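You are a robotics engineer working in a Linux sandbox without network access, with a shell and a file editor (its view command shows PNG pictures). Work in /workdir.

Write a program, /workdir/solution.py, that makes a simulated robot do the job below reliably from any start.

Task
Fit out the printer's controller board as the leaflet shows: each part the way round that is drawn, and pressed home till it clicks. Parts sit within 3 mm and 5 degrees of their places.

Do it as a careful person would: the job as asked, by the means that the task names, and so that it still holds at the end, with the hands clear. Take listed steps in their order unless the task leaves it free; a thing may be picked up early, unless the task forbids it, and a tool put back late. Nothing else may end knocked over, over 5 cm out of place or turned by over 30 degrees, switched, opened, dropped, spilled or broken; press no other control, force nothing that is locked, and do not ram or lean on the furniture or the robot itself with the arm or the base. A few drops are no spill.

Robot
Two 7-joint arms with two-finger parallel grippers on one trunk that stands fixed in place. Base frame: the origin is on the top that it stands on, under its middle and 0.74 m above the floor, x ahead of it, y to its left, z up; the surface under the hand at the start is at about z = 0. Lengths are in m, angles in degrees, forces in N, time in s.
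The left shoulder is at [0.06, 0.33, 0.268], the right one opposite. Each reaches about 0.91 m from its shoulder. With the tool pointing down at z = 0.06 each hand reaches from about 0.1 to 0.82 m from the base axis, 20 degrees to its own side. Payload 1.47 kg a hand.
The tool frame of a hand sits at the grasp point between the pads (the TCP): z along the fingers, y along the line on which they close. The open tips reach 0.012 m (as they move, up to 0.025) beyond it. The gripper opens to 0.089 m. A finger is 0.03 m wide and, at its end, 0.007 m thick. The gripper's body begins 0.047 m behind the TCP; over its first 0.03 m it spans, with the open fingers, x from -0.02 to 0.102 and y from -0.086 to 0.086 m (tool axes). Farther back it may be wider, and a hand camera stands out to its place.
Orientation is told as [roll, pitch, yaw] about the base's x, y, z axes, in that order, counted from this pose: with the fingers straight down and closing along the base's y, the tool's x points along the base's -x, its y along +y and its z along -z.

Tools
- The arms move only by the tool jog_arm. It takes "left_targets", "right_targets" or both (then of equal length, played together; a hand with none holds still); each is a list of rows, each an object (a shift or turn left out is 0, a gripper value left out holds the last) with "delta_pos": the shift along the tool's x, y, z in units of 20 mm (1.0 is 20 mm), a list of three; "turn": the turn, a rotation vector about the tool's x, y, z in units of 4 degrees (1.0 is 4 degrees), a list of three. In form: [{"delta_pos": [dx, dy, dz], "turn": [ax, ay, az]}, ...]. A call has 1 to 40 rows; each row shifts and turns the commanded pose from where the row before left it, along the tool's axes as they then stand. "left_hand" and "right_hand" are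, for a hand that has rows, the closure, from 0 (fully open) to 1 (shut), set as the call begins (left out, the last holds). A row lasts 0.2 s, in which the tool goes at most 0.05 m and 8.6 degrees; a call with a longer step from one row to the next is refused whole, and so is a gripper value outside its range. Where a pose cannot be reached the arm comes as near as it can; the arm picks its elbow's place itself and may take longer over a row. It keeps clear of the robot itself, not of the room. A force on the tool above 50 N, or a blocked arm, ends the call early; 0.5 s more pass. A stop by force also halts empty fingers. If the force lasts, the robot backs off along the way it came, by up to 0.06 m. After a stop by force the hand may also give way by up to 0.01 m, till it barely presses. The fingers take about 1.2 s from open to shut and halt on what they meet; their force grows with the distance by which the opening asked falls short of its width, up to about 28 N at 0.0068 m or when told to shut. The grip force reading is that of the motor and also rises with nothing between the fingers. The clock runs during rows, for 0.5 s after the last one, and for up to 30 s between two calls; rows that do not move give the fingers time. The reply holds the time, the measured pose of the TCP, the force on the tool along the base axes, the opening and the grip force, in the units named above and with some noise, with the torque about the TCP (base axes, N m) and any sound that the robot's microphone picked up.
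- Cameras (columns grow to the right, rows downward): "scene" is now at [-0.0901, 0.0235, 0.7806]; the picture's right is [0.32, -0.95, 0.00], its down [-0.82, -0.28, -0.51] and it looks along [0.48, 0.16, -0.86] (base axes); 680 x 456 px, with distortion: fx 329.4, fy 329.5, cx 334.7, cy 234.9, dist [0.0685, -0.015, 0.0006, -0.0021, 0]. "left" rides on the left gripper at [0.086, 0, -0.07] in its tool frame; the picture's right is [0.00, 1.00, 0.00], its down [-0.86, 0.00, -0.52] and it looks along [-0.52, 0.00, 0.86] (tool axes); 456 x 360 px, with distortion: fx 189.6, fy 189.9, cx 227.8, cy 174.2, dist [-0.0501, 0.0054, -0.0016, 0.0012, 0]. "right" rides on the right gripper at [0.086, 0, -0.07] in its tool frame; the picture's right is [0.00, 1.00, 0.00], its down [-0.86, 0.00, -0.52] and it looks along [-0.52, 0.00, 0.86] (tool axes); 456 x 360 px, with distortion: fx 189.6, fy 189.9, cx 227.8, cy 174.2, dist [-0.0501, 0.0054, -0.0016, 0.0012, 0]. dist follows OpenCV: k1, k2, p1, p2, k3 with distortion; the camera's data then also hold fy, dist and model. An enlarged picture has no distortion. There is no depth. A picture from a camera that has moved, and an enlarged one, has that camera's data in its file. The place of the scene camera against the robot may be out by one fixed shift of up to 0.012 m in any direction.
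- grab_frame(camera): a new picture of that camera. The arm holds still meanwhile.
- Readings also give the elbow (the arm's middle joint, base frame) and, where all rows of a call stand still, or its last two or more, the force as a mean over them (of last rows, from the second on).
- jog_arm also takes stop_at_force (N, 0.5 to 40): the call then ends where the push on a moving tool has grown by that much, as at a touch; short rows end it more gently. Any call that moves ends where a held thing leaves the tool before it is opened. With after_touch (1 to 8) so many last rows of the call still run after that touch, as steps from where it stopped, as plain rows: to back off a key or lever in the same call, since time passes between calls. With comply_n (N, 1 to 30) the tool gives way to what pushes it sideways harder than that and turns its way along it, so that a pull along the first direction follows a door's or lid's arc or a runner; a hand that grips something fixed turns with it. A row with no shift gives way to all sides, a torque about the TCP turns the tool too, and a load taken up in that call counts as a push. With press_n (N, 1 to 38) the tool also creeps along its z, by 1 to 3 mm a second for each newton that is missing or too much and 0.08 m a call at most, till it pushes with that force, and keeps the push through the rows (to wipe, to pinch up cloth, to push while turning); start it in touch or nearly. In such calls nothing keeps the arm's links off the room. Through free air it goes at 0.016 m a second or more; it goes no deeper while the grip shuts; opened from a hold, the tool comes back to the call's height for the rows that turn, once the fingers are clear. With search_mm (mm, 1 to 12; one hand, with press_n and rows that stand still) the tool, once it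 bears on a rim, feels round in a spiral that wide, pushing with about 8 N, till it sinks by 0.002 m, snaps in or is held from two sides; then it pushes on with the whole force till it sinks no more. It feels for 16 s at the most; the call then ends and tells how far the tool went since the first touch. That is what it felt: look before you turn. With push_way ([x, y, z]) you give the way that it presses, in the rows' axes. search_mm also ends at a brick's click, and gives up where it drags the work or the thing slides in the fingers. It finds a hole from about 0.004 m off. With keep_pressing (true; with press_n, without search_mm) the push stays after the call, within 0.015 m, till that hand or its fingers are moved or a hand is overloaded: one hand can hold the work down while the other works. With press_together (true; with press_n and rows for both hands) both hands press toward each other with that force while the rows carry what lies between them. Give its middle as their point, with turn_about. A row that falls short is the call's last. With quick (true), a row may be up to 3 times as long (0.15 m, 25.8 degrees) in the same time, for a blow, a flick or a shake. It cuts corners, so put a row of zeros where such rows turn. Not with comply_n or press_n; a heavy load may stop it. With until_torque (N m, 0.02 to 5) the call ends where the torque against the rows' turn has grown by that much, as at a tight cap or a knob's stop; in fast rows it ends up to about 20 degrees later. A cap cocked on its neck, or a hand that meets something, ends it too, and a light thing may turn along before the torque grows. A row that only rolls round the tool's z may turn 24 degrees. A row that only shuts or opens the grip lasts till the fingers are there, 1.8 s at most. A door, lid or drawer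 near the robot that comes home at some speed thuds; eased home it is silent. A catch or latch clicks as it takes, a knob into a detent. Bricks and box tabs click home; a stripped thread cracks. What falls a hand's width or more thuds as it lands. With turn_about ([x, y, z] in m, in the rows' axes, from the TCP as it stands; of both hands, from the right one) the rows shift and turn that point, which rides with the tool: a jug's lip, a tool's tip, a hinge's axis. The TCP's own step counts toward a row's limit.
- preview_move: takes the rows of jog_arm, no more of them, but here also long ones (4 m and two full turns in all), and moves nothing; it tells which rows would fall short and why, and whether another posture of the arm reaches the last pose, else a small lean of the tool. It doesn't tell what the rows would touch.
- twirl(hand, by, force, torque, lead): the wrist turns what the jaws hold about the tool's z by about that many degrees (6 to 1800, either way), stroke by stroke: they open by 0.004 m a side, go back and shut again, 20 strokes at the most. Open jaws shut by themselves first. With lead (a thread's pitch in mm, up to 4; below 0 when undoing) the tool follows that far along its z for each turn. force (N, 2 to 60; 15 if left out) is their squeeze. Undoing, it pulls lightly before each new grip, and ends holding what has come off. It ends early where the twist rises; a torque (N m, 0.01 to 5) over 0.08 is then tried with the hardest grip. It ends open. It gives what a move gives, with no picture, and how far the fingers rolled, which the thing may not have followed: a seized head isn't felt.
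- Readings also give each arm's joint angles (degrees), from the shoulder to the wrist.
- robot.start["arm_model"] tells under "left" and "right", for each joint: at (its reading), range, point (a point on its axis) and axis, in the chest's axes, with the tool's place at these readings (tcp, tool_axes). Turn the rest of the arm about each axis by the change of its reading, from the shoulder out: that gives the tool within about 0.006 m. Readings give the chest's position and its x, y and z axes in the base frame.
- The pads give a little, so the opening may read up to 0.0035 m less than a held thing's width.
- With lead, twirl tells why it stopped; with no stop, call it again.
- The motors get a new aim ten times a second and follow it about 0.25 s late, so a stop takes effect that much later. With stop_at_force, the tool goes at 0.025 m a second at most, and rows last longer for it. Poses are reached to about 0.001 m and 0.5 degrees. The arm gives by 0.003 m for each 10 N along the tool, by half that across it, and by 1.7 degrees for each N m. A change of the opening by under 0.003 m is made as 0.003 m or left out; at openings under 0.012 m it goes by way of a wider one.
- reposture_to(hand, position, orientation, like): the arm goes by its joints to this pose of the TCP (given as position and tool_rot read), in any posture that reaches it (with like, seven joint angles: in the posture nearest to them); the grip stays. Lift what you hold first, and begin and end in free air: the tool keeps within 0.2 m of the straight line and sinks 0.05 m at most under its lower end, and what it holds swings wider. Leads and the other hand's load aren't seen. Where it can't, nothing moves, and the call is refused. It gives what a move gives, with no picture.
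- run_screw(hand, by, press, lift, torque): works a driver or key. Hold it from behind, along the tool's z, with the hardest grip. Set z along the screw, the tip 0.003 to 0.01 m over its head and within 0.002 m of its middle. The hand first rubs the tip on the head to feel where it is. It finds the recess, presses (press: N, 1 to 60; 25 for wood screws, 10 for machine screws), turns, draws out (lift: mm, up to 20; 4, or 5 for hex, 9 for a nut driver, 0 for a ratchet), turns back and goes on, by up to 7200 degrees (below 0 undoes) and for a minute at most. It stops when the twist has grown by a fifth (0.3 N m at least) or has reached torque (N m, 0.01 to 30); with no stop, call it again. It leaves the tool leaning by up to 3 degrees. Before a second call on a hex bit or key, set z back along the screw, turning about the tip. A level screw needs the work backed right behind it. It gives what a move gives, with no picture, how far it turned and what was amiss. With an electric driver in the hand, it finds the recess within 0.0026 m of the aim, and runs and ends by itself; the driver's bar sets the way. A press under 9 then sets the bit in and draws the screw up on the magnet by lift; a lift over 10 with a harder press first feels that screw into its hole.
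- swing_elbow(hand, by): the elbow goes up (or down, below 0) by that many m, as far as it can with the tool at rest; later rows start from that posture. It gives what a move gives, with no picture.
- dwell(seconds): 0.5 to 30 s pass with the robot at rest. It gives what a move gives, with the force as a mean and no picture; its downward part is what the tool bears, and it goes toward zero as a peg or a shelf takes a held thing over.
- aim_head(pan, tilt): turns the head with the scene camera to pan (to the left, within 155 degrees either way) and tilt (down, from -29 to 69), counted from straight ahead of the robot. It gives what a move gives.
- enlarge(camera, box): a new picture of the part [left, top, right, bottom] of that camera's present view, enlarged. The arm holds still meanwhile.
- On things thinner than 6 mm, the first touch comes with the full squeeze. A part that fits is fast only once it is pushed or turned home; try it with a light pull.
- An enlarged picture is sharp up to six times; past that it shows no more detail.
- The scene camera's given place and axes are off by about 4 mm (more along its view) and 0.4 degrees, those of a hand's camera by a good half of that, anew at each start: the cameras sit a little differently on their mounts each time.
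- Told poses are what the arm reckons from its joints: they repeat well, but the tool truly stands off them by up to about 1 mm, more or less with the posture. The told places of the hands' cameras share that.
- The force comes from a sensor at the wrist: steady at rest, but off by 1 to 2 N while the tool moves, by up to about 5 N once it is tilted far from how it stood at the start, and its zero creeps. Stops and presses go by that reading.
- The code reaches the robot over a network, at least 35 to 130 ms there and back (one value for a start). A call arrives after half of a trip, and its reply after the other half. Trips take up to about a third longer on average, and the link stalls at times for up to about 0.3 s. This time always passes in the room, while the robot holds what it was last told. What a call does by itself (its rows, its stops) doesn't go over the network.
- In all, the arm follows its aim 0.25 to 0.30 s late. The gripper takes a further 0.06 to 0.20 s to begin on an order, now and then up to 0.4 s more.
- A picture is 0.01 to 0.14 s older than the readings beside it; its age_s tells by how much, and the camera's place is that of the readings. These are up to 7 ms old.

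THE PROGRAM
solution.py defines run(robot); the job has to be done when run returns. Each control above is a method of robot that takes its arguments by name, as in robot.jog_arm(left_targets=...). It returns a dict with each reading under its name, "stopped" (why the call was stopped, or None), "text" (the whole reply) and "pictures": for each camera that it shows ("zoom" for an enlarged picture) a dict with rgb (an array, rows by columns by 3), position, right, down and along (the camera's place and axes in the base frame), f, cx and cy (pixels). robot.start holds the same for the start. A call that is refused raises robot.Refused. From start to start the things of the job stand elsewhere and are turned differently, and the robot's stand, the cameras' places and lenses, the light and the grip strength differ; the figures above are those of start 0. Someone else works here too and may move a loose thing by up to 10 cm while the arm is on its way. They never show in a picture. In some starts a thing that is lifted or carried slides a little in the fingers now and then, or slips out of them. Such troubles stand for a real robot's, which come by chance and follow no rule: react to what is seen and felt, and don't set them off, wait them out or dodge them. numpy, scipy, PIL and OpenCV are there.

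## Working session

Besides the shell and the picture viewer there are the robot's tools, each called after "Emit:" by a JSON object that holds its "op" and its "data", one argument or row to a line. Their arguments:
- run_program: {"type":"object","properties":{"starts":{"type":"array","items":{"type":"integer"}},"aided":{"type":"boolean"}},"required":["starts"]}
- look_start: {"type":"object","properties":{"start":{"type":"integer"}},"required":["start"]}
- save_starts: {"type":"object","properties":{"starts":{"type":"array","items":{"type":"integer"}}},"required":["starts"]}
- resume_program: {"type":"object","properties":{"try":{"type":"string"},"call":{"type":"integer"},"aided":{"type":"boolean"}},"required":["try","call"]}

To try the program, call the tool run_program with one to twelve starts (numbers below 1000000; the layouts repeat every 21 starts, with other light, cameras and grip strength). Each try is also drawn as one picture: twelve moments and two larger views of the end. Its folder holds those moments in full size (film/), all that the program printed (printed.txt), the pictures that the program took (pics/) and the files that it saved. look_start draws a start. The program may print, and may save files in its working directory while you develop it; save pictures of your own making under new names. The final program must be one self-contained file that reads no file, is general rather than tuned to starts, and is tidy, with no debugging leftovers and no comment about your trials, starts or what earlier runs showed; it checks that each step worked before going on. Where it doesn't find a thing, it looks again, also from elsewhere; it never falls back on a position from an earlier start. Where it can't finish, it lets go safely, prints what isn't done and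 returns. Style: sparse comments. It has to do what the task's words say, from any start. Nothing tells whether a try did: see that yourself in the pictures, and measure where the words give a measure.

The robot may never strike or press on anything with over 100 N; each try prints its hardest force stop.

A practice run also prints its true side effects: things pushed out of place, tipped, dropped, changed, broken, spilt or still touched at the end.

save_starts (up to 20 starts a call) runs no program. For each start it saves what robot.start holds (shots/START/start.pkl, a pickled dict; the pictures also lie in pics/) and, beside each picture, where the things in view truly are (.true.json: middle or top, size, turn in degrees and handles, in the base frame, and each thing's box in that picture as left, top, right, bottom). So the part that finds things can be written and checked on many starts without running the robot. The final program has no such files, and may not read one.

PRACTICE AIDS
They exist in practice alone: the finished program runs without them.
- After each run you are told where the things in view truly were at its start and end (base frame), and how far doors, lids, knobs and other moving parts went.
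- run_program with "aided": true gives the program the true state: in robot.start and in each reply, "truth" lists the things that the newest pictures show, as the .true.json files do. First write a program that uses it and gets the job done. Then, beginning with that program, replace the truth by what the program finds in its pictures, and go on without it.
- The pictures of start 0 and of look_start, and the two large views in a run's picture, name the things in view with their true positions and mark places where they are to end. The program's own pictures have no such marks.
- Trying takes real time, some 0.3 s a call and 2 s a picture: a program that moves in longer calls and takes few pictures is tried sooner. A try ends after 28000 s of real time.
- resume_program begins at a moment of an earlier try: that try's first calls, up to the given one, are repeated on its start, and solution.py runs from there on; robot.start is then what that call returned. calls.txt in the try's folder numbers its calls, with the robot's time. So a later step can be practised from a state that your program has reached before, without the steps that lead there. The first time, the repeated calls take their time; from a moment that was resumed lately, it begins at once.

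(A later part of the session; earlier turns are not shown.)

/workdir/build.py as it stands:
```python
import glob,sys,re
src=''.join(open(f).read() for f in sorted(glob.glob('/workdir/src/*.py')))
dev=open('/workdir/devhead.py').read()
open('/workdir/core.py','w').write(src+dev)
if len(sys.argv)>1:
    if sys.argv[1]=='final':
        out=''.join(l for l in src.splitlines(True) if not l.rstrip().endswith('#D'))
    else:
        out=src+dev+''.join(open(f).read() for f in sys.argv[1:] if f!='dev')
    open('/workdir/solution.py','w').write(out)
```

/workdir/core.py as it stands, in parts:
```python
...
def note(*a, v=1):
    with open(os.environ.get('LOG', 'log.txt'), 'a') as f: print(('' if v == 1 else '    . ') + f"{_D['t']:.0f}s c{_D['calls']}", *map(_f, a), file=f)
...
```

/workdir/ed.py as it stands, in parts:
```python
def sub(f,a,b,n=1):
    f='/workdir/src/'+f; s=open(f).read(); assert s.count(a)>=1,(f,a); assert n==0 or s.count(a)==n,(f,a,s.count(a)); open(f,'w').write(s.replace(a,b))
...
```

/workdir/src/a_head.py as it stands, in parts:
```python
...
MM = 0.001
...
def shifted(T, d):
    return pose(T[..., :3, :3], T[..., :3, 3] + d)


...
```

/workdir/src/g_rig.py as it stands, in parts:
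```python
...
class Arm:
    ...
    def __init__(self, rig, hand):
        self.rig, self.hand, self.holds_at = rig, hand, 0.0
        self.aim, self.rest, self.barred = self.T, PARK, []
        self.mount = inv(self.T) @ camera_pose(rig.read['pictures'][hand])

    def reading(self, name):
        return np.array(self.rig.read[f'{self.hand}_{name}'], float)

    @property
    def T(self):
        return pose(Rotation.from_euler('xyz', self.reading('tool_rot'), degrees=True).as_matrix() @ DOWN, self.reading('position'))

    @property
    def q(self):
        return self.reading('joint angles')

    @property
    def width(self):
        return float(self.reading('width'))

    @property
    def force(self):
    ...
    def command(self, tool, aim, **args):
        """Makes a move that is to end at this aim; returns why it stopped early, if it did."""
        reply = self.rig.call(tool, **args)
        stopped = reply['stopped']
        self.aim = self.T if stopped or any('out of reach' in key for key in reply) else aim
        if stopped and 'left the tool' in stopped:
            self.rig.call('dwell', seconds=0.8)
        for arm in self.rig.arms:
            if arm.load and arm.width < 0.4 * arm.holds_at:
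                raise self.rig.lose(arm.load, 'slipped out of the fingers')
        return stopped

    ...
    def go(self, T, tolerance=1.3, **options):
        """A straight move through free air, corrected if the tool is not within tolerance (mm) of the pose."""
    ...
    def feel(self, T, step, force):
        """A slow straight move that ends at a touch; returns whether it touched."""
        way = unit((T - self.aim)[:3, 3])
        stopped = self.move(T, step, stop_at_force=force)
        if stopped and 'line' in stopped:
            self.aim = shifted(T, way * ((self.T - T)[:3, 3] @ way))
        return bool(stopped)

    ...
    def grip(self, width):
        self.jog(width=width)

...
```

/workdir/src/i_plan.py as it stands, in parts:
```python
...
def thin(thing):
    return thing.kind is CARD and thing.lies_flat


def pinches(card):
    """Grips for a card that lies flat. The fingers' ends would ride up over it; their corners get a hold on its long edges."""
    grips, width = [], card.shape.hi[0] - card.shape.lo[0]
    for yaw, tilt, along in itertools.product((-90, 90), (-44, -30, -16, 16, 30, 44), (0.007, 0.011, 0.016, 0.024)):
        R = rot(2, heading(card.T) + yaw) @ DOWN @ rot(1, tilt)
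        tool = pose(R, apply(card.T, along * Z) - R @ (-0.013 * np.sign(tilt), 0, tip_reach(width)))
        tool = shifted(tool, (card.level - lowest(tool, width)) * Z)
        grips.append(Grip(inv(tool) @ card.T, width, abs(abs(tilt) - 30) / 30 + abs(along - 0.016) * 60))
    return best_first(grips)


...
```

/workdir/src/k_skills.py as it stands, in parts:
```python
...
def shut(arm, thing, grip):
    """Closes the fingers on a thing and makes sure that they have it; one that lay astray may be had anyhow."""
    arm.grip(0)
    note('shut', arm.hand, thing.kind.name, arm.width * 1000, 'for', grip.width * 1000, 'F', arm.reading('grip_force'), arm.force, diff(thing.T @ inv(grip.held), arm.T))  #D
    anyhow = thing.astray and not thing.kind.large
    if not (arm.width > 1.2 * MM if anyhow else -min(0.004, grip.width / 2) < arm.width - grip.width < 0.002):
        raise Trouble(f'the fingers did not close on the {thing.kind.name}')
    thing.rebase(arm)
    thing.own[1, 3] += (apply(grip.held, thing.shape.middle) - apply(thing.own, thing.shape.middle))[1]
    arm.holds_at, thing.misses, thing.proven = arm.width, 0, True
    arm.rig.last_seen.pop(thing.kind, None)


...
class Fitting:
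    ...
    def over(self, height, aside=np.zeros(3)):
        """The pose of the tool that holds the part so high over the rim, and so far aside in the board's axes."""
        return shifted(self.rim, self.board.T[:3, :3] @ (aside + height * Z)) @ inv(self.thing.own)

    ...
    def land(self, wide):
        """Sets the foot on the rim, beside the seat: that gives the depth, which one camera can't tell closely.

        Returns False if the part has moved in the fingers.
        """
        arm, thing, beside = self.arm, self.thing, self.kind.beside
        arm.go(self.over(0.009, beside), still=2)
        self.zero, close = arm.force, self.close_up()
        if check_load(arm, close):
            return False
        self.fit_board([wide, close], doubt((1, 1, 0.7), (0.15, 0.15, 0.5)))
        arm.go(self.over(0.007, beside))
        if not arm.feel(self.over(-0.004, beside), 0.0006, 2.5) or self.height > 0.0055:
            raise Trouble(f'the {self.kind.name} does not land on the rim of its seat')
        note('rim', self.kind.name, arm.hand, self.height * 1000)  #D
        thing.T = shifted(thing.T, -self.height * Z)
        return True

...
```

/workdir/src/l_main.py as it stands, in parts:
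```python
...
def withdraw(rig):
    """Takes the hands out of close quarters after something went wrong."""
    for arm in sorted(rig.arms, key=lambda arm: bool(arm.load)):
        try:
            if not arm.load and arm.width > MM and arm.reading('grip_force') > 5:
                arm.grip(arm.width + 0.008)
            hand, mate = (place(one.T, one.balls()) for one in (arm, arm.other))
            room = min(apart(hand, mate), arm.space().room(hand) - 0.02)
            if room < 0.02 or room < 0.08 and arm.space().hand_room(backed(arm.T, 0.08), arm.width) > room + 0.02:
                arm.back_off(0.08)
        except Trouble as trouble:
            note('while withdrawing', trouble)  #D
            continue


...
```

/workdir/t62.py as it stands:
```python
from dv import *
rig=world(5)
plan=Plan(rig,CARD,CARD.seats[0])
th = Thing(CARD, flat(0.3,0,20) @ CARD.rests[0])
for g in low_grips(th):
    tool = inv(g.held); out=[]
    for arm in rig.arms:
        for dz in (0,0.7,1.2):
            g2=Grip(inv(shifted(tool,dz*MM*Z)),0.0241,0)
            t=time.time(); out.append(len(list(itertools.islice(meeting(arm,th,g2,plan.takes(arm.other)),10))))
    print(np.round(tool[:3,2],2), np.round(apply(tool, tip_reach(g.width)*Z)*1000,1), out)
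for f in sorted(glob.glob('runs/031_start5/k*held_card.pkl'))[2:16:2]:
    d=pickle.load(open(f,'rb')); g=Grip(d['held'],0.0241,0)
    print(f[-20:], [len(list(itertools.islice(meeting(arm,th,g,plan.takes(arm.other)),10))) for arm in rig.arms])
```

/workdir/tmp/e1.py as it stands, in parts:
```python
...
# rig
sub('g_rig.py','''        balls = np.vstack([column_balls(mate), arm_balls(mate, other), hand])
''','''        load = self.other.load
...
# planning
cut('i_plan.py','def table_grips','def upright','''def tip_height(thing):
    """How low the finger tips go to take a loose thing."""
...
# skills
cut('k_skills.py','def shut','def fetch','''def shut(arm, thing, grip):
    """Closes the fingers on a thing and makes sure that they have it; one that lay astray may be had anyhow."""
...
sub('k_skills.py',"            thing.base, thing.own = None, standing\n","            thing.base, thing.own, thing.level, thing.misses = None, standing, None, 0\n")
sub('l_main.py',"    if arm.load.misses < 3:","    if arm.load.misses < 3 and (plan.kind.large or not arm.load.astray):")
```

```bash
cd /workdir && python - <<'EOF'
from ed import *
sub('i_plan.py', "(-44, -30, -16, 16, 30, 44), (0.007, 0.011, 0.016, 0.024))", "(-40, -20, 20, 40), (0.007, 0.016, 0.024))")
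sub('i_plan.py', "abs(abs(tilt) - 30) / 30 + abs(along - 0.016) * 60", "abs(tilt) / 30 + abs(along - 0.016) * 60")
sub('k_skills.py', '''    arm.grip(0)
    note('shut\'''', '''    arm.grip(grip.width - 0.0033 if thin(thing) else 0)
    note('shut\'''')
sub('k_skills.py', "    if not (arm.width > 1.2 * MM if anyhow else", "    if not arm.squeezes or not (arm.width > 1.2 * MM if anyhow else")
sub('g_rig.py', '''    @property
    def force(self):''', '''    @property
    def squeezes(self):
        return self.reading('grip_force') > 3

    @property
    def force(self):''')
sub('g_rig.py', "if arm.load and arm.width < 0.4 * arm.holds_at:", "if arm.load and (arm.width < 0.4 * arm.holds_at or not arm.squeezes):")
sub('l_main.py', "arm.width > MM and arm.reading('grip_force') > 5:", "arm.width > MM and arm.squeezes:")
sub('k_skills.py', '''        arm.go(self.over(0.009, beside), still=2)
''', '''        leeway = 0.004 * (thing.misses > 1)
        arm.go(self.over(0.009 + leeway, beside), still=2)
''')
sub('k_skills.py', '''        arm.go(self.over(0.007, beside))
        if not arm.feel(self.over(-0.004, beside), 0.0006, 2.5) or self.height > 0.0055:''', '''        arm.go(self.over(0.007 + leeway, beside))
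        if not arm.feel(self.over(-0.004 - leeway, beside), 0.0006, 2.5) or self.height > 0.0055 + leeway:''')
sub('k_skills.py', '''        thing.T = shifted(thing.T, -self.height * Z)
''', '''        sight = thing.middle - close.eye
        thing.T = shifted(thing.T, -self.height * sight / sight[2])
''')
EOF
python build.py x13.py; OMP_NUM_THREADS=1 timeout 550 python t62.py | head -3; grep -h "rim " runs/02[4-7]_start*/log.txt | awk '{print $NF}' | sort -n | awk '{a[NR]=$1} END{print NR, a[1],a[int(NR*.05)+1],a[int(NR*.5)],a[int(NR*.95)],a[NR]}'
```

```text
[-0.   -0.94 -0.34] [-0.   3.9 -5.2] [10, 10, 10, 10, 10, 10]
/k0057_held_card.pkl [0, 0]
/k0075_held_card.pkl [0, 0]
133 -3.51 -1.34 0.05 0.96 3.34
```

```bash
cd /workdir && rm -rf tmp/src_ctx13 && cp -r src tmp/src_ctx13 && python build.py dev && python -c "import solution" && cat fk.sh && (timeout 500 ./fk.sh 4 2>&1 | tail -3); df -h /workdir | tail -1; du -sh runs
```

```text
#!/bin/sh
echo "$@" | tr ' ' '\n' | OMP_NUM_THREADS=1 xargs -P2 -I{} sh -c 'python fake.py {} 2>&1 | tail -4'
/dev/vda        252G  4.2G   78G   6% /
2.7G	runs
```

```bash
cd /workdir && cat fake.py; ls -lt tmp | head -5
```

```text
import os,sys
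s=int(sys.argv[1]); os.environ['LOG']=f'tmp/fake{s}.log'; open(os.environ['LOG'],'w')
from dv import *
import core,traceback
rig=world(s); rig.unseen=np.zeros((0,3))
for t in rig.all(CARD): t.rebase(rig.all(HOLDER)[0]); t.vague=True
for a in rig.arms: a.aim=a.T
rig.extent=rig.area
HI=[]
class R:
    class Refused(Exception): pass
    start=rig.robot.start; t=0
    def out(self,**k): return dict(stopped=None,t=self.t,**k)
    def jog_arm(self,**k):
        for a in rig.arms:
            rows=k.get(a.hand+'_targets')
            if not rows: continue
            assert 1<=len(rows)<=40,len(rows)
            T=a.aim; path=[]; w=a.width; stop=None
            for r in rows:
                d=np.array(r.get('delta_pos',[0,0,0]))*.02; v=np.array(r.get('turn',[0,0,0]))*4
                assert norm(d)<=.05 and norm(v)<=8.6,(d,v)
                T=T@pose(Rotation.from_rotvec(v,degrees=True).as_matrix(),d); path.append(T)
                if 'stop_at_force' in k and a.load:
                    P=T@a.load.own; K=a.load.kind; f=(inv(rig.board.T)@P)[:3,3]; off=min(norm((f-S[:3,3])[:2]) for S in K.seats)
                    under=(K.seats[0][2,3]+(K.travel if off>.002 else .0002)-f[2]) if off<.01 else -apply(P,corners(K.shape.lo,K.shape.hi))[:,2].min()
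                    if under>0: path[-1]=shifted(T,under*Z); stop='line'; break
            qs=follow(a.hand,a.q,path)
            if qs is None: note('FOLLOW FAILS'); qs=[a.q]
            setq(a,qs[-1]); c=k.get(a.hand+'_hand')
            if c is not None: w=OPEN*(1-c) if c<1 else core._D.pop('expect',0.0)
            rig.read[a.hand+'_width']=w; self.t+=.6+.2*len(rows)+(.6 if c==1 else 0)
        return dict(stopped=stop,t=self.t)
    def reposture_to(self,hand,position,orientation,like):
        if rig.arms[HANDS.index(hand)].load: HI.append((position[2],np.array(like)))
        a=rig.arms[HANDS.index(hand)]; w=a.width; self.t+=.85+np.abs(a.q-like).max()/45
        setq(a,np.array(like)); rig.read[hand+'_width']=w; return self.out()
    def enlarge(self,camera,box):
        self.t+=.1; return self.out(pictures=dict(zoom=dict(rig.lenses[camera])))
    def aim_head(self,**k): return self.out()
rig.robot=R()
sh=core.shut
def shut(arm,thing,grip): core._D['expect']=grip.width; sh(arm,thing,grip)
def push(arm,*a): arm.rig.clicks+=arm.load.kind is not PILLAR; return 0
def fu(rig,pic,thing,radius): thing.vague=False; return True
def rc(rig,card):
    arm=vantage(rig,card.middle,0.2,heading(card.T)+np.array([90,65,115,-90,-65,-115])); assert arm; card.vague=False
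core.shut,core.push,core.follow_up,core.read_card=shut,push,fu,rc
core.sharpen=lambda *a,**k:1.0; core.check_load=lambda *a:False; core.shake_in=lambda p,t,b:t.T; core.keep=core.show=lambda *a,**k:None; core.bare=lambda p:0
out=[]
for kind in STEPS:
    for seat in kind.seats:
        t0,c0=time.process_time(),rig.robot.t
        try: fill(rig,kind,seat); ok=''
        except Trouble as e: ok='!'+str(e); finish(rig)
        out.append(f'{kind.name[:4]} {rig.robot.t-c0:.0f}/{time.process_time()-t0:.0f}{ok}')
finish(rig)
L=open(os.environ['LOG']).read()
print(s,' '.join(out),'T',int(rig.robot.t),'lay',L.count(' lay '),'trouble',L.count('TROUBLE'),'follow',L.count('FOLLOW'),'zmax %.2f'%max(h[0] for h in HI),'bent',sum(h[1][5]<0 or abs(h[1][4])>130 for h in HI))
total 10828
-rw-r--r-- 1 agent agent   18136 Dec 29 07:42 fake4.log
drwxr-xr-x 2 agent agent    4096 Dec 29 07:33 src_ctx13
-rw-r--r-- 1 agent agent 1333598 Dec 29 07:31 a60.png
drwxr-xr-x 2 agent agent    4096 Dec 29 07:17 src_ctx11a
```

```bash
cd /workdir && sed -i 's/^rig.robot=R()/rig.robot=R(); core.Arm.squeezes=property(lambda self: bool(self.load) or self.width<0.06)/' fake.py && pkill -f fake.py; (timeout 560 ./fk.sh 4 9 2>&1 | tail -3)
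```

```text
4 driv 46/2 driv 53/1 driv 53/1 driv 54/1 driv 54/1 radi 28/1 card 39/1 narr 50/2 narr 70/4 wide 48/2 rela 47/3 fuse 52/4 fuse 65/5 pill 37/2 pill 31/10 fan  31/0 T 761 lay 2 trouble 0 follow 0 zmax 0.22 bent 0
9 driv 47/2 driv 53/1 driv 52/2 driv 52/1 driv 62/2 radi 34/1 card 37/1 narr 51/2 narr 96/27 wide 52/2 rela 46/2 fuse 53/3 fuse 56/3 pill 30/3 pill 48/4 fan  42/1 T 812 lay 1 trouble 3 follow 0 zmax 0.53 bent 2
```

Emit:
{"op": "run_program", "data": {
  "starts": [0,1,2,3,4,6,7,8,9,11,12,13],
  "aided": true
}}

```text
start 0: the program ran to its end; ended at 1380 s after 778 calls; force stops 0; side effects: none; picture: runs/032_start0/film.png
truly, at the start (base frame, m): controller board middle [0.267, 0.364, 0.044], turned 119.0 degrees; pillar middle [0.205, 0.255, 0.018], turned 119.0 degrees; pillar middle [0.1, 0.194, 0.018], turned -23.0 degrees; yellow relay middle [0.115, 0.062, 0.008], turned 46.0 degrees; motor driver middle [0.423, 0.111, 0.008], turned -46.0 degrees; motor driver middle [0.668, 0.531, 0.008], turned 116.0 degrees; wide terminal middle [0.55, 0.245, 0.007], turned 76.0 degrees; motor driver middle [0.51, 0.301, 0.008], turned -135.0 degrees; motor driver middle [0.272, 0.165, 0.008], turned 120.0 degrees; blue fuse middle [0.066, 0.138, 0.002], turned -71.0 degrees; blue fuse middle [0.335, 0.175, 0.002], turned -95.0 degrees; radio module middle [0.209, 0.097, 0.008], turned 172.0 degrees; motor driver middle [0.621, 0.572, 0.008], turned 163.0 degrees; narrow terminal middle [0.186, 0.138, 0.007], turned -130.0 degrees; narrow terminal middle [0.35, -0.053, 0.007], turned 72.0 degrees; memory card middle [0.235, -0.023, 0.02], turned -146.0 degrees
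truly, at the end (base frame, m): controller board middle [0.266, 0.364, 0.044], turned 119.0 degrees; pillar middle [0.205, 0.255, 0.018], turned 119.0 degrees; pillar middle [0.1, 0.194, 0.018], turned -23.0 degrees; yellow relay middle [0.263, 0.456, 0.059], turned -60.0 degrees; motor driver middle [0.221, 0.371, 0.056], turned 119.0 degrees; motor driver middle [0.208, 0.395, 0.056], turned 119.0 degrees; wide terminal middle [0.34, 0.318, 0.054], turned 119.0 degrees; motor driver middle [0.249, 0.322, 0.056], turned 119.0 degrees; motor driver middle [0.262, 0.297, 0.056], turned 119.0 degrees; blue fuse middle [0.284, 0.415, 0.048], turned 122.0 degrees; blue fuse middle [0.291, 0.405, 0.054], turned -61.0 degrees; radio module middle [0.242, 0.421, 0.052], turned 119.0 degrees; motor driver middle [0.235, 0.346, 0.056], turned 119.0 degrees; narrow terminal middle [0.321, 0.353, 0.054], turned 119.0 degrees; narrow terminal middle [0.306, 0.38, 0.054], turned 119.0 degrees; memory card middle [0.302, 0.308, 0.058], turned 118.0 degrees
Stopped: there is no way to take up a fuse.
Not fitted: 1 fuse, 2 pillar, 1 fan bridge.

start 1: the program ran to its end; ended at 1916 s after 1165 calls; force stops 0; side effects: none; picture: runs/032_start1/film.png
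truly, at the start (base frame, m): controller board middle [0.525, 0.075, 0.044], turned -84.0 degrees; pillar middle [0.29, 0.07, 0.018], turned -55.0 degrees; pillar middle [0.319, -0.168, 0.018], turned -101.0 degrees; yellow relay middle [0.215, 0.13, 0.008], turned -57.0 degrees; motor driver middle [0.539, -0.073, 0.008], turned -165.0 degrees; motor driver middle [0.819, 0.092, 0.008], turned 101.0 degrees; wide terminal middle [0.755, 0.035, 0.007], turned 94.0 degrees; motor driver middle [0.645, 0.098, 0.008], turned -139.0 degrees; motor driver middle [0.642, -0.117, 0.008], turned -71.0 degrees; blue fuse middle [0.451, 0.285, 0.002], turned -13.0 degrees; blue fuse middle [0.391, 0.002, 0.002], turned -87.0 degrees; radio module middle [0.403, 0.105, 0.008], turned -8.0 degrees; motor driver middle [0.722, -0.075, 0.008], turned -166.0 degrees; narrow terminal middle [0.329, 0.048, 0.007], turned -79.0 degrees; narrow terminal middle [0.2, -0.001, 0.007], turned 149.0 degrees; memory card middle [0.304, -0.029, 0.02], turned 180.0 degrees
truly, at the end (base frame, m): controller board middle [0.524, 0.075, 0.044], turned -84.0 degrees; pillar middle [0.55, 0.167, 0.06], turned -38.0 degrees; pillar middle [0.57, -0.009, 0.06], turned -39.0 degrees; yellow relay middle [0.492, -0.011, 0.059], turned 96.0 degrees; motor driver middle [0.56, 0.079, 0.056], turned -83.0 degrees; motor driver middle [0.566, 0.023, 0.056], turned -83.0 degrees; wide terminal middle [0.474, 0.146, 0.054], turned 96.0 degrees; motor driver middle [0.554, 0.135, 0.056], turned -83.0 degrees; motor driver middle [0.557, 0.107, 0.056], turned -84.0 degrees; blue fuse middle [0.485, 0.047, 0.053], turned 96.0 degrees; blue fuse middle [0.488, 0.021, 0.054], turned 96.0 degrees; radio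 module middle [0.525, 0.013, 0.052], turned -84.0 degrees; narrow terminal middle [0.479, 0.106, 0.054], turned 96.0 degrees; narrow terminal middle [0.482, 0.075, 0.054], turned 96.0 degrees; memory card middle [0.513, 0.14, 0.059], turned -85.0 degrees; fan bridge middle [0.56, 0.079, 0.087], turned 96.0 degrees
All parts are fitted.

start 2: the program ran to its end; ended at 1559 s after 984 calls; force stops 0; side effects: none; picture: runs/032_start2/film.png
truly, at the start (base frame, m): controller board middle [0.565, 0.089, 0.044], turned 93.0 degrees; pillar middle [0.461, -0.129, 0.018], turned 48.0 degrees; pillar middle [0.675, 0.041, 0.018], turned -54.0 degrees; yellow relay middle [0.415, 0.085, 0.008], turned -89.0 degrees; motor driver middle [0.719, 0.114, 0.008], turned 41.0 degrees; motor driver middle [0.74, -0.069, 0.008], turned 54.0 degrees; wide terminal middle [0.693, -0.006, 0.007], turned -136.0 degrees; motor driver middle [0.53, -0.058, 0.008], turned -168.0 degrees; motor driver middle [0.682, -0.129, 0.008], turned 14.0 degrees; blue fuse middle [0.241, 0.172, 0.002], turned -6.0 degrees; blue fuse middle [0.609, -0.122, 0.002], turned 17.0 degrees; radio module middle [0.43, 0.031, 0.008], turned 127.0 degrees; motor driver middle [0.682, 0.223, 0.008], turned 159.0 degrees; narrow terminal middle [0.327, -0.1, 0.007], turned 24.0 degrees; narrow terminal middle [0.485, -0.07, 0.007], turned 21.0 degrees; memory card middle [0.265, -0.007, 0.02], turned 179.0 degrees
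truly, at the end (base frame, m): controller board middle [0.565, 0.089, 0.044], turned 93.0 degrees; pillar middle [0.524, 0.175, 0.06], turned 71.0 degrees; yellow relay middle [0.602, 0.173, 0.059], turned -87.0 degrees; motor driver middle [0.532, 0.031, 0.056], turned 93.0 degrees; wide terminal middle [0.611, 0.016, 0.054], turned -87.0 degrees; motor driver middle [0.526, 0.143, 0.056], turned 93.0 degrees; motor driver middle [0.527, 0.115, 0.056], turned 93.0 degrees; blue fuse middle [0.604, 0.141, 0.054], turned 93.0 degrees; blue fuse middle [0.605, 0.115, 0.054], turned -87.0 degrees; radio module middle [0.568, 0.152, 0.052], turned 93.0 degrees; motor driver middle [0.53, 0.059, 0.056], turned 93.0 degrees; narrow terminal middle [0.607, 0.087, 0.054], turned 93.0 degrees; narrow terminal middle [0.609, 0.056, 0.054], turned 93.0 degrees; memory card middle [0.572, 0.024, 0.058], turned 94.0 degrees; fan bridge middle [0.529, 0.087, 0.087], turned 93.0 degrees
All parts are fitted.

start 3: the program ran to its end; ended at 1223 s after 795 calls; force stops 0; side effects: none; picture: runs/032_start3/film.png
truly, at the start (base frame, m): controller board middle [0.34, 0.27, 0.044], turned -134.0 degrees; pillar middle [0.265, 0.132, 0.018], turned -176.0 degrees; pillar middle [0.291, 0.092, 0.018], turned -53.0 degrees; yellow relay middle [0.217, 0.174, 0.008], turned -15.0 degrees; motor driver middle [0.592, 0.546, 0.008], turned 140.0 degrees; motor driver middle [0.714, 0.428, 0.008], turned -114.0 degrees; wide terminal middle [0.701, 0.482, 0.007], turned -28.0 degrees; motor driver middle [0.482, 0.486, 0.008], turned -154.0 degrees; motor driver middle [0.426, 0.182, 0.008], turned 166.0 degrees; blue fuse middle [0.255, 0.017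, 0.002], turned 145.0 degrees; blue fuse middle [0.572, 0.371, 0.002], turned 80.0 degrees; radio module middle [0.191, 0.072, 0.008], turned -81.0 degrees; motor driver middle [0.53, 0.314, 0.008], turned 112.0 degrees; narrow terminal middle [0.228, -0.101, 0.007], turned 10.0 degrees; narrow terminal middle [0.354, 0.136, 0.007], turned -88.0 degrees; memory card middle [0.331, 0.002, 0.02], turned -143.0 degrees
truly, at the end (base frame, m): controller board middle [0.34, 0.27, 0.044], turned -134.0 degrees; pillar middle [0.426, 0.309, 0.06], turned -116.0 degrees; pillar middle [0.304, 0.182, 0.06], turned -31.0 degrees; yellow relay middle [0.252, 0.24, 0.059], turned -133.0 degrees; motor driver middle [0.346, 0.225, 0.056], turned -134.0 degrees; motor driver middle [0.327, 0.205, 0.056], turned -134.0 degrees; wide terminal middle [0.362, 0.354, 0.054], turned -134.0 degrees; motor driver middle [0.366, 0.245, 0.056], turned -134.0 degrees; motor driver middle [0.404, 0.286, 0.056], turned -134.0 degrees; blue fuse middle [0.275, 0.263, 0.055], turned -134.0 degrees; blue fuse middle [0.293, 0.282, 0.054], turned -135.0 degrees; radio module middle [0.292, 0.23, 0.052], turned -134.0 degrees; motor driver middle [0.385, 0.266, 0.056], turned -134.0 degrees; narrow terminal middle [0.313, 0.303, 0.054], turned 46.0 degrees; narrow terminal middle [0.334, 0.325, 0.054], turned -134.0 degrees; memory card middle [0.382, 0.321, 0.058], turned -133.0 degrees
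All parts are fitted.

start 4: the program ran to its end; ended at 1284 s after 801 calls; force stops 0; side effects: none; picture: runs/032_start4/film.png
truly, at the start (base frame, m): controller board middle [0.408, 0.215, 0.044], turned -25.0 degrees; pillar middle [0.275, 0.076, 0.018], turned -83.0 degrees; pillar middle [0.344, 0.385, 0.018], turned 166.0 degrees; yellow relay middle [0.314, -0.096, 0.008], turned -50.0 degrees; motor driver middle [0.544, 0.369, 0.008], turned 127.0 degrees; motor driver middle [0.447, 0.589, 0.008], turned -27.0 degrees; wide terminal middle [0.507, 0.408, 0.007], turned -145.0 degrees; motor driver middle [0.404, 0.028, 0.008], turned -74.0 degrees; motor driver middle [0.605, 0.432, 0.008], turned -43.0 degrees; blue fuse middle [0.227, 0.196, 0.002], turned -78.0 degrees; blue fuse middle [0.415, -0.058, 0.002], turned -8.0 degrees; radio module middle [0.293, 0.338, 0.008], turned -12.0 degrees; motor driver middle [0.504, 0.467, 0.008], turned -143.0 degrees; narrow terminal middle [0.142, 0.056, 0.007], turned 117.0 degrees; narrow terminal middle [0.242, 0.281, 0.007], turned -33.0 degrees; memory card middle [0.248, -0.048, 0.02], turned -135.0 degrees
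truly, at the end (base frame, m): controller board middle [0.408, 0.215, 0.044], turned -25.0 degrees; pillar middle [0.343, 0.284, 0.06], turned 160.0 degrees; yellow relay middle [0.465, 0.143, 0.06], turned 156.0 degrees; motor driver middle [0.397, 0.259, 0.056], turned -24.0 degrees; motor driver middle [0.448, 0.236, 0.056], turned -24.0 degrees; wide terminal middle [0.321, 0.208, 0.054], turned -25.0 degrees; motor driver middle [0.372, 0.271, 0.056], turned -25.0 degrees; motor driver middle [0.473, 0.224, 0.056], turned -25.0 degrees; blue fuse middle [0.412, 0.167, 0.055], turned -24.0 degrees; blue fuse middle [0.435, 0.156, 0.053], turned -26.0 degrees; radio module middle [0.461, 0.183, 0.053], turned -25.0 degrees; motor driver middle [0.423, 0.248, 0.056], turned -24.0 degrees; narrow terminal middle [0.386, 0.179, 0.054], turned 155.0 degrees; narrow terminal middle [0.357, 0.192, 0.054], turned 155.0 degrees; memory card middle [0.346, 0.239, 0.059], turned -26.0 degrees; fan bridge middle [0.423, 0.248, 0.087], turned -25.0 degrees
All parts are fitted.

start 6: the program ran to its end; ended at 1145 s after 774 calls; force stops 2, the hardest at 50 N; side effects: none; picture: runs/032_start6/film.png
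truly, at the start (base frame, m): controller board middle [0.358, -0.14, 0.044], turned -177.0 degrees; pillar middle [0.465, -0.31, 0.018], turned -95.0 degrees; pillar middle [0.143, -0.22, 0.018], turned 173.0 degrees; yellow relay middle [0.423, -0.256, 0.008], turned 132.0 degrees; motor driver middle [0.193, 0.102, 0.008], turned 56.0 degrees; motor driver middle [0.077, 0.051, 0.008], turned -85.0 degrees; wide terminal middle [0.371, 0.089, 0.007], turned -171.0 degrees; motor driver middle [0.113, -0.004, 0.008], turned 67.0 degrees; motor driver middle [0.166, 0.163, 0.008], turned -146.0 degrees; blue fuse middle [0.218, -0.301, 0.002], turned 109.0 degrees; blue fuse middle [0.265, -0.27, 0.002], turned 111.0 degrees; radio module middle [0.209, -0.131, 0.008], turned 166.0 degrees; motor driver middle [0.205, 0.296, 0.008], turned 132.0 degrees; narrow terminal middle [0.217, -0.007, 0.007], turned 123.0 degrees; narrow terminal middle [0.05, -0.211, 0.007], turned 124.0 degrees; memory card middle [0.358, -0.378, 0.02], turned -86.0 degrees
truly, at the end (base frame, m): controller board middle [0.358, -0.14, 0.044], turned -177.0 degrees; pillar middle [0.447, -0.17, 0.06], turned -52.0 degrees; pillar middle [0.271, -0.18, 0.06], turned -39.0 degrees; yellow relay middle [0.273, -0.102, 0.059], turned -177.0 degrees; motor driver middle [0.415, -0.173, 0.056], turned -177.0 degrees; motor driver middle [0.304, -0.179, 0.056], turned -177.0 degrees; wide terminal middle [0.431, -0.094, 0.054], turned 3.0 degrees; motor driver middle [0.332, -0.177, 0.056], turned -177.0 degrees; blue fuse middle [0.305, -0.101, 0.054], turned -176.0 degrees; blue fuse middle [0.331, -0.099, 0.054], turned -177.0 degrees; radio module middle [0.295, -0.137, 0.052], turned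 -177.0 degrees; narrow terminal middle [0.391, -0.096, 0.054], turned 3.0 degrees; narrow terminal middle [0.36, -0.097, 0.054], turned 3.0 degrees; memory card middle [0.423, -0.132, 0.059], turned -176.0 degrees; fan bridge middle [0.36, -0.176, 0.087], turned -177.0 degrees
All parts are fitted.

start 7: the program ran to its end; ended at 2088 s after 1241 calls; force stops 3, the hardest at 52 N; side effects: none; picture: runs/032_start7/film.png
truly, at the start (base frame, m): controller board middle [0.365, 0.242, 0.044], turned -135.0 degrees; pillar middle [0.232, -0.096, 0.018], turned -163.0 degrees; pillar middle [0.298, 0.339, 0.018], turned 111.0 degrees; yellow relay middle [0.187, 0.263, 0.008], turned -35.0 degrees; motor driver middle [0.576, 0.37, 0.008], turned 21.0 degrees; motor driver middle [0.396, 0.116, 0.008], turned -173.0 degrees; wide terminal middle [0.49, 0.332, 0.007], turned 118.0 degrees; motor driver middle [0.445, 0.507, 0.008], turned -113.0 degrees; motor driver middle [0.368, 0.435, 0.008], turned -44.0 degrees; blue fuse middle [0.501, 0.239, 0.002], turned 139.0 degrees; blue fuse middle [0.182, 0.15, 0.002], turned -15.0 degrees; radio module middle [0.238, 0.146, 0.008], turned -72.0 degrees; motor driver middle [0.337, 0.398, 0.008], turned -130.0 degrees; narrow terminal middle [0.472, 0.164, 0.007], turned -138.0 degrees; narrow terminal middle [0.364, -0.026, 0.007], turned -105.0 degrees; memory card middle [0.229, -0.014, 0.02], turned -121.0 degrees
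truly, at the end (base frame, m): controller board middle [0.364, 0.243, 0.044], turned -135.0 degrees; pillar middle [0.327, 0.155, 0.06], turned -51.0 degrees; yellow relay middle [0.276, 0.215, 0.059], turned -135.0 degrees; motor driver middle [0.37, 0.197, 0.056], turned -135.0 degrees; motor driver middle [0.429, 0.256, 0.056], turned -135.0 degrees; wide terminal middle [0.389, 0.326, 0.054], turned -135.0 degrees; motor driver middle [0.35, 0.177, 0.056], turned -135.0 degrees; motor driver middle [0.39, 0.217, 0.056], turned -135.0 degrees; blue fuse middle [0.299, 0.237, 0.054], turned -134.0 degrees; blue fuse middle [0.317, 0.256, 0.054], turned -135.0 degrees; radio module middle [0.316, 0.203, 0.053], turned -135.0 degrees; motor driver middle [0.41, 0.237, 0.056], turned -135.0 degrees; narrow terminal middle [0.36, 0.298, 0.054], turned -135.0 degrees; narrow terminal middle [0.338, 0.276, 0.054], turned -135.0 degrees; memory card middle [0.408, 0.292, 0.058], turned -135.0 degrees; fan bridge middle [0.39, 0.217, 0.087], turned 45.0 degrees
All parts are fitted.

start 8: the program ran to its end; ended at 1385 s after 927 calls; force stops 1, the hardest at 50 N; side effects: none; picture: runs/032_start8/film.png
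truly, at the start (base frame, m): controller board middle [0.345, 0.203, 0.044], turned -131.0 degrees; pillar middle [0.091, 0.045, 0.018], turned -23.0 degrees; pillar middle [0.33, 0.014, 0.018], turned 147.0 degrees; yellow relay middle [0.137, -0.041, 0.008], turned 164.0 degrees; motor driver middle [0.465, 0.443, 0.008], turned 131.0 degrees; motor driver middle [0.493, 0.314, 0.008], turned -107.0 degrees; wide terminal middle [0.59, 0.362, 0.007], turned 46.0 degrees; motor driver middle [0.373, 0.38, 0.008], turned -102.0 degrees; motor driver middle [0.436, 0.068, 0.008], turned 66.0 degrees; blue fuse middle [0.236, 0.323, 0.002], turned 58.0 degrees; blue fuse middle [0.196, 0.279, 0.002], turned 66.0 degrees; radio module middle [0.183, 0.102, 0.008], turned 150.0 degrees; motor driver middle [0.5, 0.376, 0.008], turned 20.0 degrees; narrow terminal middle [0.346, -0.104, 0.007], turned 56.0 degrees; narrow terminal middle [0.377, 0.082, 0.007], turned -133.0 degrees; memory card middle [0.173, -0.088, 0.02], turned -140.0 degrees
truly, at the end (base frame, m): controller board middle [0.345, 0.203, 0.044], turned -131.0 degrees; pillar middle [0.091, 0.045, 0.018], turned -23.0 degrees; pillar middle [0.33, 0.014, 0.018], turned 147.0 degrees; yellow relay middle [0.26, 0.17, 0.059], turned -131.0 degrees; motor driver middle [0.335, 0.138, 0.056], turned -131.0 degrees; motor driver middle [0.372, 0.18, 0.056], turned -131.0 degrees; wide terminal middle [0.364, 0.288, 0.054], turned 49.0 degrees; motor driver middle [0.391, 0.201, 0.056], turned -131.0 degrees; motor driver middle [0.409, 0.222, 0.056], turned -131.0 degrees; blue fuse middle [0.298, 0.213, 0.053], turned -131.0 degrees; blue fuse middle [0.196, 0.279, 0.002], turned 66.0 degrees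; radio module middle [0.3, 0.161, 0.052], turned -131.0 degrees; motor driver middle [0.354, 0.159, 0.056], turned -131.0 degrees; narrow terminal middle [0.317, 0.235, 0.054], turned 49.0 degrees; narrow terminal middle [0.338, 0.258, 0.054], turned 49.0 degrees; memory card middle [0.386, 0.256, 0.058], turned -131.0 degrees
Stopped: a pose is out of reach.
Not fitted: 1 fuse, 2 pillar, 1 fan bridge.

start 9: the program ran to its end; ended at 2093 s after 1137 calls; force stops 1, the hardest at 50 N; side effects: none; picture: runs/032_start9/film.png
truly, at the start (base frame, m): controller board middle [0.171, -0.131, 0.044], turned 170.0 degrees; pillar middle [0.148, -0.43, 0.018], turned -33.0 degrees; pillar middle [0.369, -0.105, 0.018], turned 129.0 degrees; yellow relay middle [0.26, -0.315, 0.008], turned 59.0 degrees; motor driver middle [0.175, 0.195, 0.008], turned -142.0 degrees; motor driver middle [0.407, 0.003, 0.008], turned -63.0 degrees; wide terminal middle [0.238, 0.134, 0.007], turned -58.0 degrees; motor driver middle [0.226, 0.086, 0.008], turned 109.0 degrees; motor driver middle [0.229, -0.002, 0.008], turned 87.0 degrees; blue fuse middle [0.177, -0.279, 0.002], turned -8.0 degrees; blue fuse middle [0.344, -0.253, 0.002], turned 103.0 degrees; radio module middle [0.39, -0.329, 0.008], turned 13.0 degrees; motor driver middle [0.139, 0.075, 0.008], turned -34.0 degrees; narrow terminal middle [0.011, -0.231, 0.007], turned -9.0 degrees; narrow terminal middle [0.352, -0.163, 0.007], turned -174.0 degrees; memory card middle [0.322, -0.443, 0.02], turned -93.0 degrees
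truly, at the end (base frame, m): controller board middle [0.171, -0.132, 0.044], turned 170.0 degrees; pillar middle [0.252, -0.182, 0.06], turned 118.0 degrees; yellow relay middle [0.097, -0.077, 0.059], turned 171.0 degrees; motor driver middle [0.11, -0.158, 0.056], turned 170.0 degrees; motor driver middle [0.138, -0.162, 0.056], turned 170.0 degrees; wide terminal middle [0.253, -0.103, 0.054], turned -9.0 degrees; motor driver middle [0.22, -0.176, 0.056], turned 171.0 degrees; blue fuse middle [0.154, -0.086, 0.054], turned 171.0 degrees; blue fuse middle [0.129, -0.082, 0.054], turned 171.0 degrees; radio module middle [0.111, -0.115, 0.052], turned 170.0 degrees; narrow terminal middle [0.183, -0.091, 0.054], turned -10.0 degrees; narrow terminal middle [0.214, -0.096, 0.054], turned -10.0 degrees; memory card middle [0.237, -0.139, 0.058], turned 171.0 degrees; fan bridge middle [0.165, -0.167, 0.087], turned -10.0 degrees
All parts are fitted.

start 11: the program ran to its end; ended at 1480 s after 719 calls; force stops 0; side effects: none; picture: runs/032_start11/film.png
truly, at the start (base frame, m): controller board middle [0.362, 0.458, 0.044], turned 135.0 degrees; pillar middle [0.18, 0.132, 0.018], turned 167.0 degrees; pillar middle [0.329, 0.264, 0.018], turned -101.0 degrees; yellow relay middle [0.108, 0.197, 0.008], turned -177.0 degrees; motor driver middle [0.445, 0.525, 0.008], turned -85.0 degrees; motor driver middle [0.482, 0.372, 0.008], turned -17.0 degrees; wide terminal middle [0.604, 0.41, 0.007], turned 180.0 degrees; motor driver middle [0.545, 0.292, 0.008], turned 55.0 degrees; motor driver middle [0.316, 0.22, 0.008], turned -6.0 degrees; blue fuse middle [0.265, 0.274, 0.002], turned 176.0 degrees; blue fuse middle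 [0.232, 0.338, 0.002], turned -125.0 degrees; radio module middle [0.246, 0.191, 0.008], turned 21.0 degrees; motor driver middle [0.533, 0.405, 0.008], turned 148.0 degrees; narrow terminal middle [0.423, 0.308, 0.007], turned 99.0 degrees; narrow terminal middle [0.212, -0.036, 0.007], turned 132.0 degrees; memory card middle [0.26, 0.078, 0.02], turned -131.0 degrees
truly, at the end (base frame, m): controller board middle [0.362, 0.458, 0.044], turned 135.0 degrees; pillar middle [0.18, 0.132, 0.018], turned 167.0 degrees; pillar middle [0.329, 0.264, 0.018], turned -101.0 degrees; yellow relay middle [0.108, 0.197, 0.008], turned -177.0 degrees; motor driver middle [0.356, 0.412, 0.057], turned 136.0 degrees; motor driver middle [0.336, 0.432, 0.056], turned 135.0 degrees; wide terminal middle [0.604, 0.41, 0.007], turned 180.0 degrees; motor driver middle [0.297, 0.472, 0.056], turned 135.0 degrees; motor driver middle [0.376, 0.393, 0.056], turned 135.0 degrees; blue fuse middle [0.265, 0.274, 0.002], turned 176.0 degrees; blue fuse middle [0.232, 0.338, 0.002], turned -125.0 degrees; radio module middle [0.322, 0.505, 0.053], turned 135.0 degrees; motor driver middle [0.317, 0.452, 0.056], turned 135.0 degrees; narrow terminal middle [0.423, 0.308, 0.007], turned 99.0 degrees; narrow terminal middle [0.212, -0.036, 0.007], turned 132.0 degrees; memory card middle [0.429, 0.389, 0.043], turned 147.0 degrees
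Stopped: there is no way to take up a card.
Not fitted: 1 card, 2 narrow terminal, 1 wide terminal, 1 relay, 2 fuse, 2 pillar, 1 fan bridge.

start 12: the program ran to its end; ended at 1348 s after 856 calls; force stops 0; side effects: none; picture: runs/032_start12/film.png
truly, at the start (base frame, m): controller board middle [0.464, 0.572, 0.044], turned 114.0 degrees; pillar middle [0.217, 0.028, 0.018], turned -94.0 degrees; pillar middle [0.389, 0.255, 0.018], turned 99.0 degrees; yellow relay middle [0.146, 0.128, 0.008], turned -40.0 degrees; motor driver middle [0.535, 0.204, 0.008], turned -13.0 degrees; motor driver middle [0.452, 0.325, 0.008], turned 129.0 degrees; wide terminal middle [0.624, 0.507, 0.007], turned -139.0 degrees; motor driver middle [0.478, 0.155, 0.008], turned 53.0 degrees; motor driver middle [0.32, 0.371, 0.008], turned -157.0 degrees; blue fuse middle [0.499, 0.31, 0.002], turned 110.0 degrees; blue fuse middle [0.238, -0.071, 0.002], turned 166.0 degrees; radio module middle [0.248, 0.33, 0.008], turned -17.0 degrees; motor driver middle [0.4, 0.349, 0.008], turned -10.0 degrees; narrow terminal middle [0.207, -0.046, 0.007], turned -133.0 degrees; narrow terminal middle [0.306, -0.056, 0.007], turned 141.0 degrees; memory card middle [0.315, 0.067, 0.02], turned -146.0 degrees
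truly, at the end (base frame, m): controller board middle [0.464, 0.572, 0.044], turned 114.0 degrees; pillar middle [0.467, 0.477, 0.06], turned -15.0 degrees; pillar middle [0.395, 0.638, 0.06], turned 165.0 degrees; yellow relay middle [0.469, 0.664, 0.059], turned -66.0 degrees; motor driver middle [0.454, 0.506, 0.056], turned 114.0 degrees; motor driver middle [0.408, 0.608, 0.056], turned 114.0 degrees; wide terminal middle [0.533, 0.519, 0.054], turned 114.0 degrees; motor driver middle [0.443, 0.531, 0.056], turned 114.0 degrees; motor driver middle [0.42, 0.583, 0.056], turned 114.0 degrees; blue fuse middle [0.482, 0.634, 0.054], turned -67.0 degrees; blue fuse middle [0.492, 0.611, 0.054], turned -66.0 degrees; radio module middle [0.444, 0.631, 0.053], turned 114.0 degrees; motor driver middle [0.431, 0.557, 0.056], turned 115.0 degrees; narrow terminal middle [0.504, 0.584, 0.054], turned 114.0 degrees; narrow terminal middle [0.517, 0.556, 0.054], turned 114.0 degrees; memory card middle [0.495, 0.513, 0.058], turned 113.0 degrees
All parts are fitted.

start 13: the program ran to its end; ended at 1503 s after 935 calls; force stops 0; side effects: none; picture: runs/032_start13/film.png
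truly, at the start (base frame, m): controller board middle [0.351, 0.411, 0.044], turned 2.0 degrees; pillar middle [0.235, 0.239, 0.018], turned -109.0 degrees; pillar middle [0.195, 0.026, 0.018], turned -43.0 degrees; yellow relay middle [0.387, 0.166, 0.008], turned 98.0 degrees; motor driver middle [0.488, 0.243, 0.008], turned -46.0 degrees; motor driver middle [0.529, 0.316, 0.008], turned -6.0 degrees; wide terminal middle [0.493, 0.512, 0.007], turned 138.0 degrees; motor driver middle [0.655, 0.563, 0.008], turned -89.0 degrees; motor driver middle [0.39, 0.238, 0.008], turned 39.0 degrees; blue fuse middle [0.157, 0.102, 0.002], turned 93.0 degrees; blue fuse middle [0.24, 0.301, 0.002], turned -38.0 degrees; radio module middle [0.328, 0.21, 0.008], turned 167.0 degrees; motor driver middle [0.612, 0.472, 0.008], turned -179.0 degrees; narrow terminal middle [0.277, 0.141, 0.007], turned -121.0 degrees; narrow terminal middle [0.545, 0.219, 0.007], turned 162.0 degrees; memory card middle [0.289, 0.022, 0.02], turned -127.0 degrees
truly, at the end (base frame, m): controller board middle [0.351, 0.411, 0.044], turned 2.0 degrees; pillar middle [0.262, 0.444, 0.06], turned 178.0 degrees; yellow relay middle [0.434, 0.372, 0.059], turned -178.0 degrees; motor driver middle [0.349, 0.447, 0.057], turned 2.0 degrees; motor driver middle [0.321, 0.446, 0.057], turned 3.0 degrees; wide terminal middle [0.276, 0.367, 0.054], turned -178.0 degrees; motor driver middle [0.405, 0.449, 0.056], turned 2.0 degrees; motor driver middle [0.293, 0.445, 0.056], turned 2.0 degrees; blue fuse middle [0.402, 0.371, 0.054], turned -178.0 degrees; blue fuse middle [0.376, 0.37, 0.054], turned -179.0 degrees; radio module middle [0.413, 0.407, 0.052], turned 2.0 degrees; motor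 driver middle [0.377, 0.448, 0.056], turned 3.0 degrees; narrow terminal middle [0.316, 0.368, 0.054], turned -178.0 degrees; narrow terminal middle [0.347, 0.369, 0.054], turned -178.0 degrees; memory card middle [0.285, 0.405, 0.058], turned 3.0 degrees; fan bridge middle [0.349, 0.447, 0.087], turned 2.0 degrees
All parts are fitted.
```

```bash
cd /workdir; for s in 0 1 2 3 4 6 7 8 9 11 12 13; do echo "== $s $(tail -1 runs/032_start$s/log.txt)"; grep -E "TROUBLE|CRASH|limit at" runs/032_start$s/log.txt | sed -e 's/^ *\(\. \)\?[0-9]*s //' | awk '{k=$0; sub(/^c[0-9]+ /,"",k); if(k==p){n++} else {if(n>0)print "   x" n+1; n=0; print substr($0,1,110)}; p=k} END{if(n>0)print "   x" n+1}'; done
```

```text
== 0 1380s c770 END real 3977
c125 TROUBLE the driver has moved
c174 TROUBLE the driver is not where it was
c209 TROUBLE the driver slipped out of the fingers
c750 TROUBLE the fuse slipped out of the fingers
c767 TROUBLE there is no way to take up a fuse
   x16
== 1 1916s c1163 END real 6312
c239 TROUBLE the driver slipped out of the fingers
c333 TROUBLE the radio slipped out of the fingers
c516 TROUBLE the card does not land on the rim of its seat
c813 TROUBLE the fuse slipped out of the fingers
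c833 TROUBLE the fuse has moved
c840 TROUBLE the fuse is not where it was
c953 TROUBLE the board is not where it was
c979 TROUBLE the fingers did not close on the fan bridge
   x2
c989 TROUBLE the fan bridge has to be looked at anew
c1011 TROUBLE the fingers did not close on the fan bridge
   x2
c1021 TROUBLE the fan bridge has to be looked at anew
c1044 TROUBLE the fingers did not close on the fan bridge
c1046 TROUBLE the fan bridge has to be looked at anew
c1066 TROUBLE the fingers did not close on the fan bridge
   x2
c1076 TROUBLE the fan bridge has to be looked at anew
c1098 TROUBLE the fingers did not close on the fan bridge
== 2 1559s c984 END real 4424
c209 TROUBLE the driver slipped out of the fingers
c611 TROUBLE the fuse slipped out of the fingers
c726 TROUBLE the fingers did not close on the fan bridge
   x2
c736 TROUBLE the fan bridge has to be looked at anew
c774 TROUBLE the fingers did not close on the fan bridge
   x2
c786 TROUBLE the fan bridge has to be looked at anew
c829 TROUBLE the fingers did not close on the fan bridge
   x2
c842 TROUBLE the fan bridge has to be looked at anew
c889 TROUBLE the fingers did not close on the fan bridge
   x2
c900 TROUBLE the fan bridge has to be looked at anew
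== 3 1223s c794 END real 3773
c724 TROUBLE the fan bridge slipped out of the fingers
== 4 1284s c798 END real 3569
c178 TROUBLE the driver has moved
c235 TROUBLE the driver is not where it was
c303 TROUBLE the radio can not be taken up from here
c636 TROUBLE the fuse slipped out of the fingers
== 6 1145s c763 END real 3398
c311 ! jog_arm stopped in row 3 (left hand): the force on the tool passed its limit at 50 N (the readings are 
c562 ! jog_arm stopped in row 4 (left hand): the force on the tool passed its limit at 50 N (the readings are 
== 7 2088s c1236 END real 7071
c365 ! jog_arm stopped in row 3 (left hand): the force on the tool passed its limit at 50 N (the readings are 
c383 ! jog_arm stopped in row 2 (left hand): the force on the tool passed its limit at 52 N (the readings are 
c401 ! jog_arm stopped in row 2 (left hand): the force on the tool passed its limit at 50 N (the readings are 
c403 TROUBLE the card does not click home
c407 TROUBLE the card is not where it was
c517 TROUBLE the card slipped out of the fingers
c850 TROUBLE the wide terminal has moved
c853 TROUBLE the wide terminal is not where it was
c1034 TROUBLE the fuse slipped out of the fingers
c1053 TROUBLE there is no way to take up a fuse
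   x3
c1147 TROUBLE the board is not where it was
== 8 1385s c793 END real 3808
c267 ! jog_arm stopped in row 3 (right hand): the force on the tool passed its limit at 50 N (the readings are
c566 TROUBLE stopped in row 5 (left hand): the arm was blocked (arm near the robot's body); the commanded pose
c581 TROUBLE a pose is out of reach
c582 TROUBLE the fuse has to be looked at anew
c597 TROUBLE there is no clear way for the arm
c623 TROUBLE a pose is out of reach
   x2
c637 TROUBLE the fuse has to be looked at anew
c650 TROUBLE there is no clear way for the arm
c684 TROUBLE a pose is out of reach
   x2
c700 TROUBLE the fuse has to be looked at anew
c706 TROUBLE stopped in row 2 (left hand): the arm was blocked (arm near the other arm); the commanded pose is
c734 TROUBLE a pose is out of reach
   x2
c749 TROUBLE the fuse has to be looked at anew
c762 TROUBLE there is no clear way for the arm
c789 TROUBLE a pose is out of reach
== 9 2093s c1123 END real 6107
c224 TROUBLE the driver can not be taken up from here
c390 TROUBLE there is no clear way for the arm
   x2
c550 ! jog_arm stopped in row 3 (right hand): the force on the tool passed its limit at 50 N (the readings are
c623 TROUBLE the fuse slipped out of the fingers
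   x2
c817 TROUBLE the pillar is not where it was
c829 TROUBLE there is no clear way for the arm
   x7
c991 TROUBLE the fan bridge slipped out of the fingers
c1027 TROUBLE the fan bridge is not where it was
== 11 1480s c715 END real 4292
c374 TROUBLE the card slipped out of the fingers
c501 TROUBLE the card is not where it was
   x2
c697 TROUBLE there is no way to take up a card
   x14
== 12 1348s c851 END real 3704
c184 TROUBLE the driver does not go in
c215 TROUBLE the driver has moved
c285 TROUBLE the driver is not where it was
== 13 1503s c932 END real 4616
c307 TROUBLE the driver slipped out of the fingers
c397 TROUBLE the radio slipped out of the fingers
c687 TROUBLE the relay has moved
```

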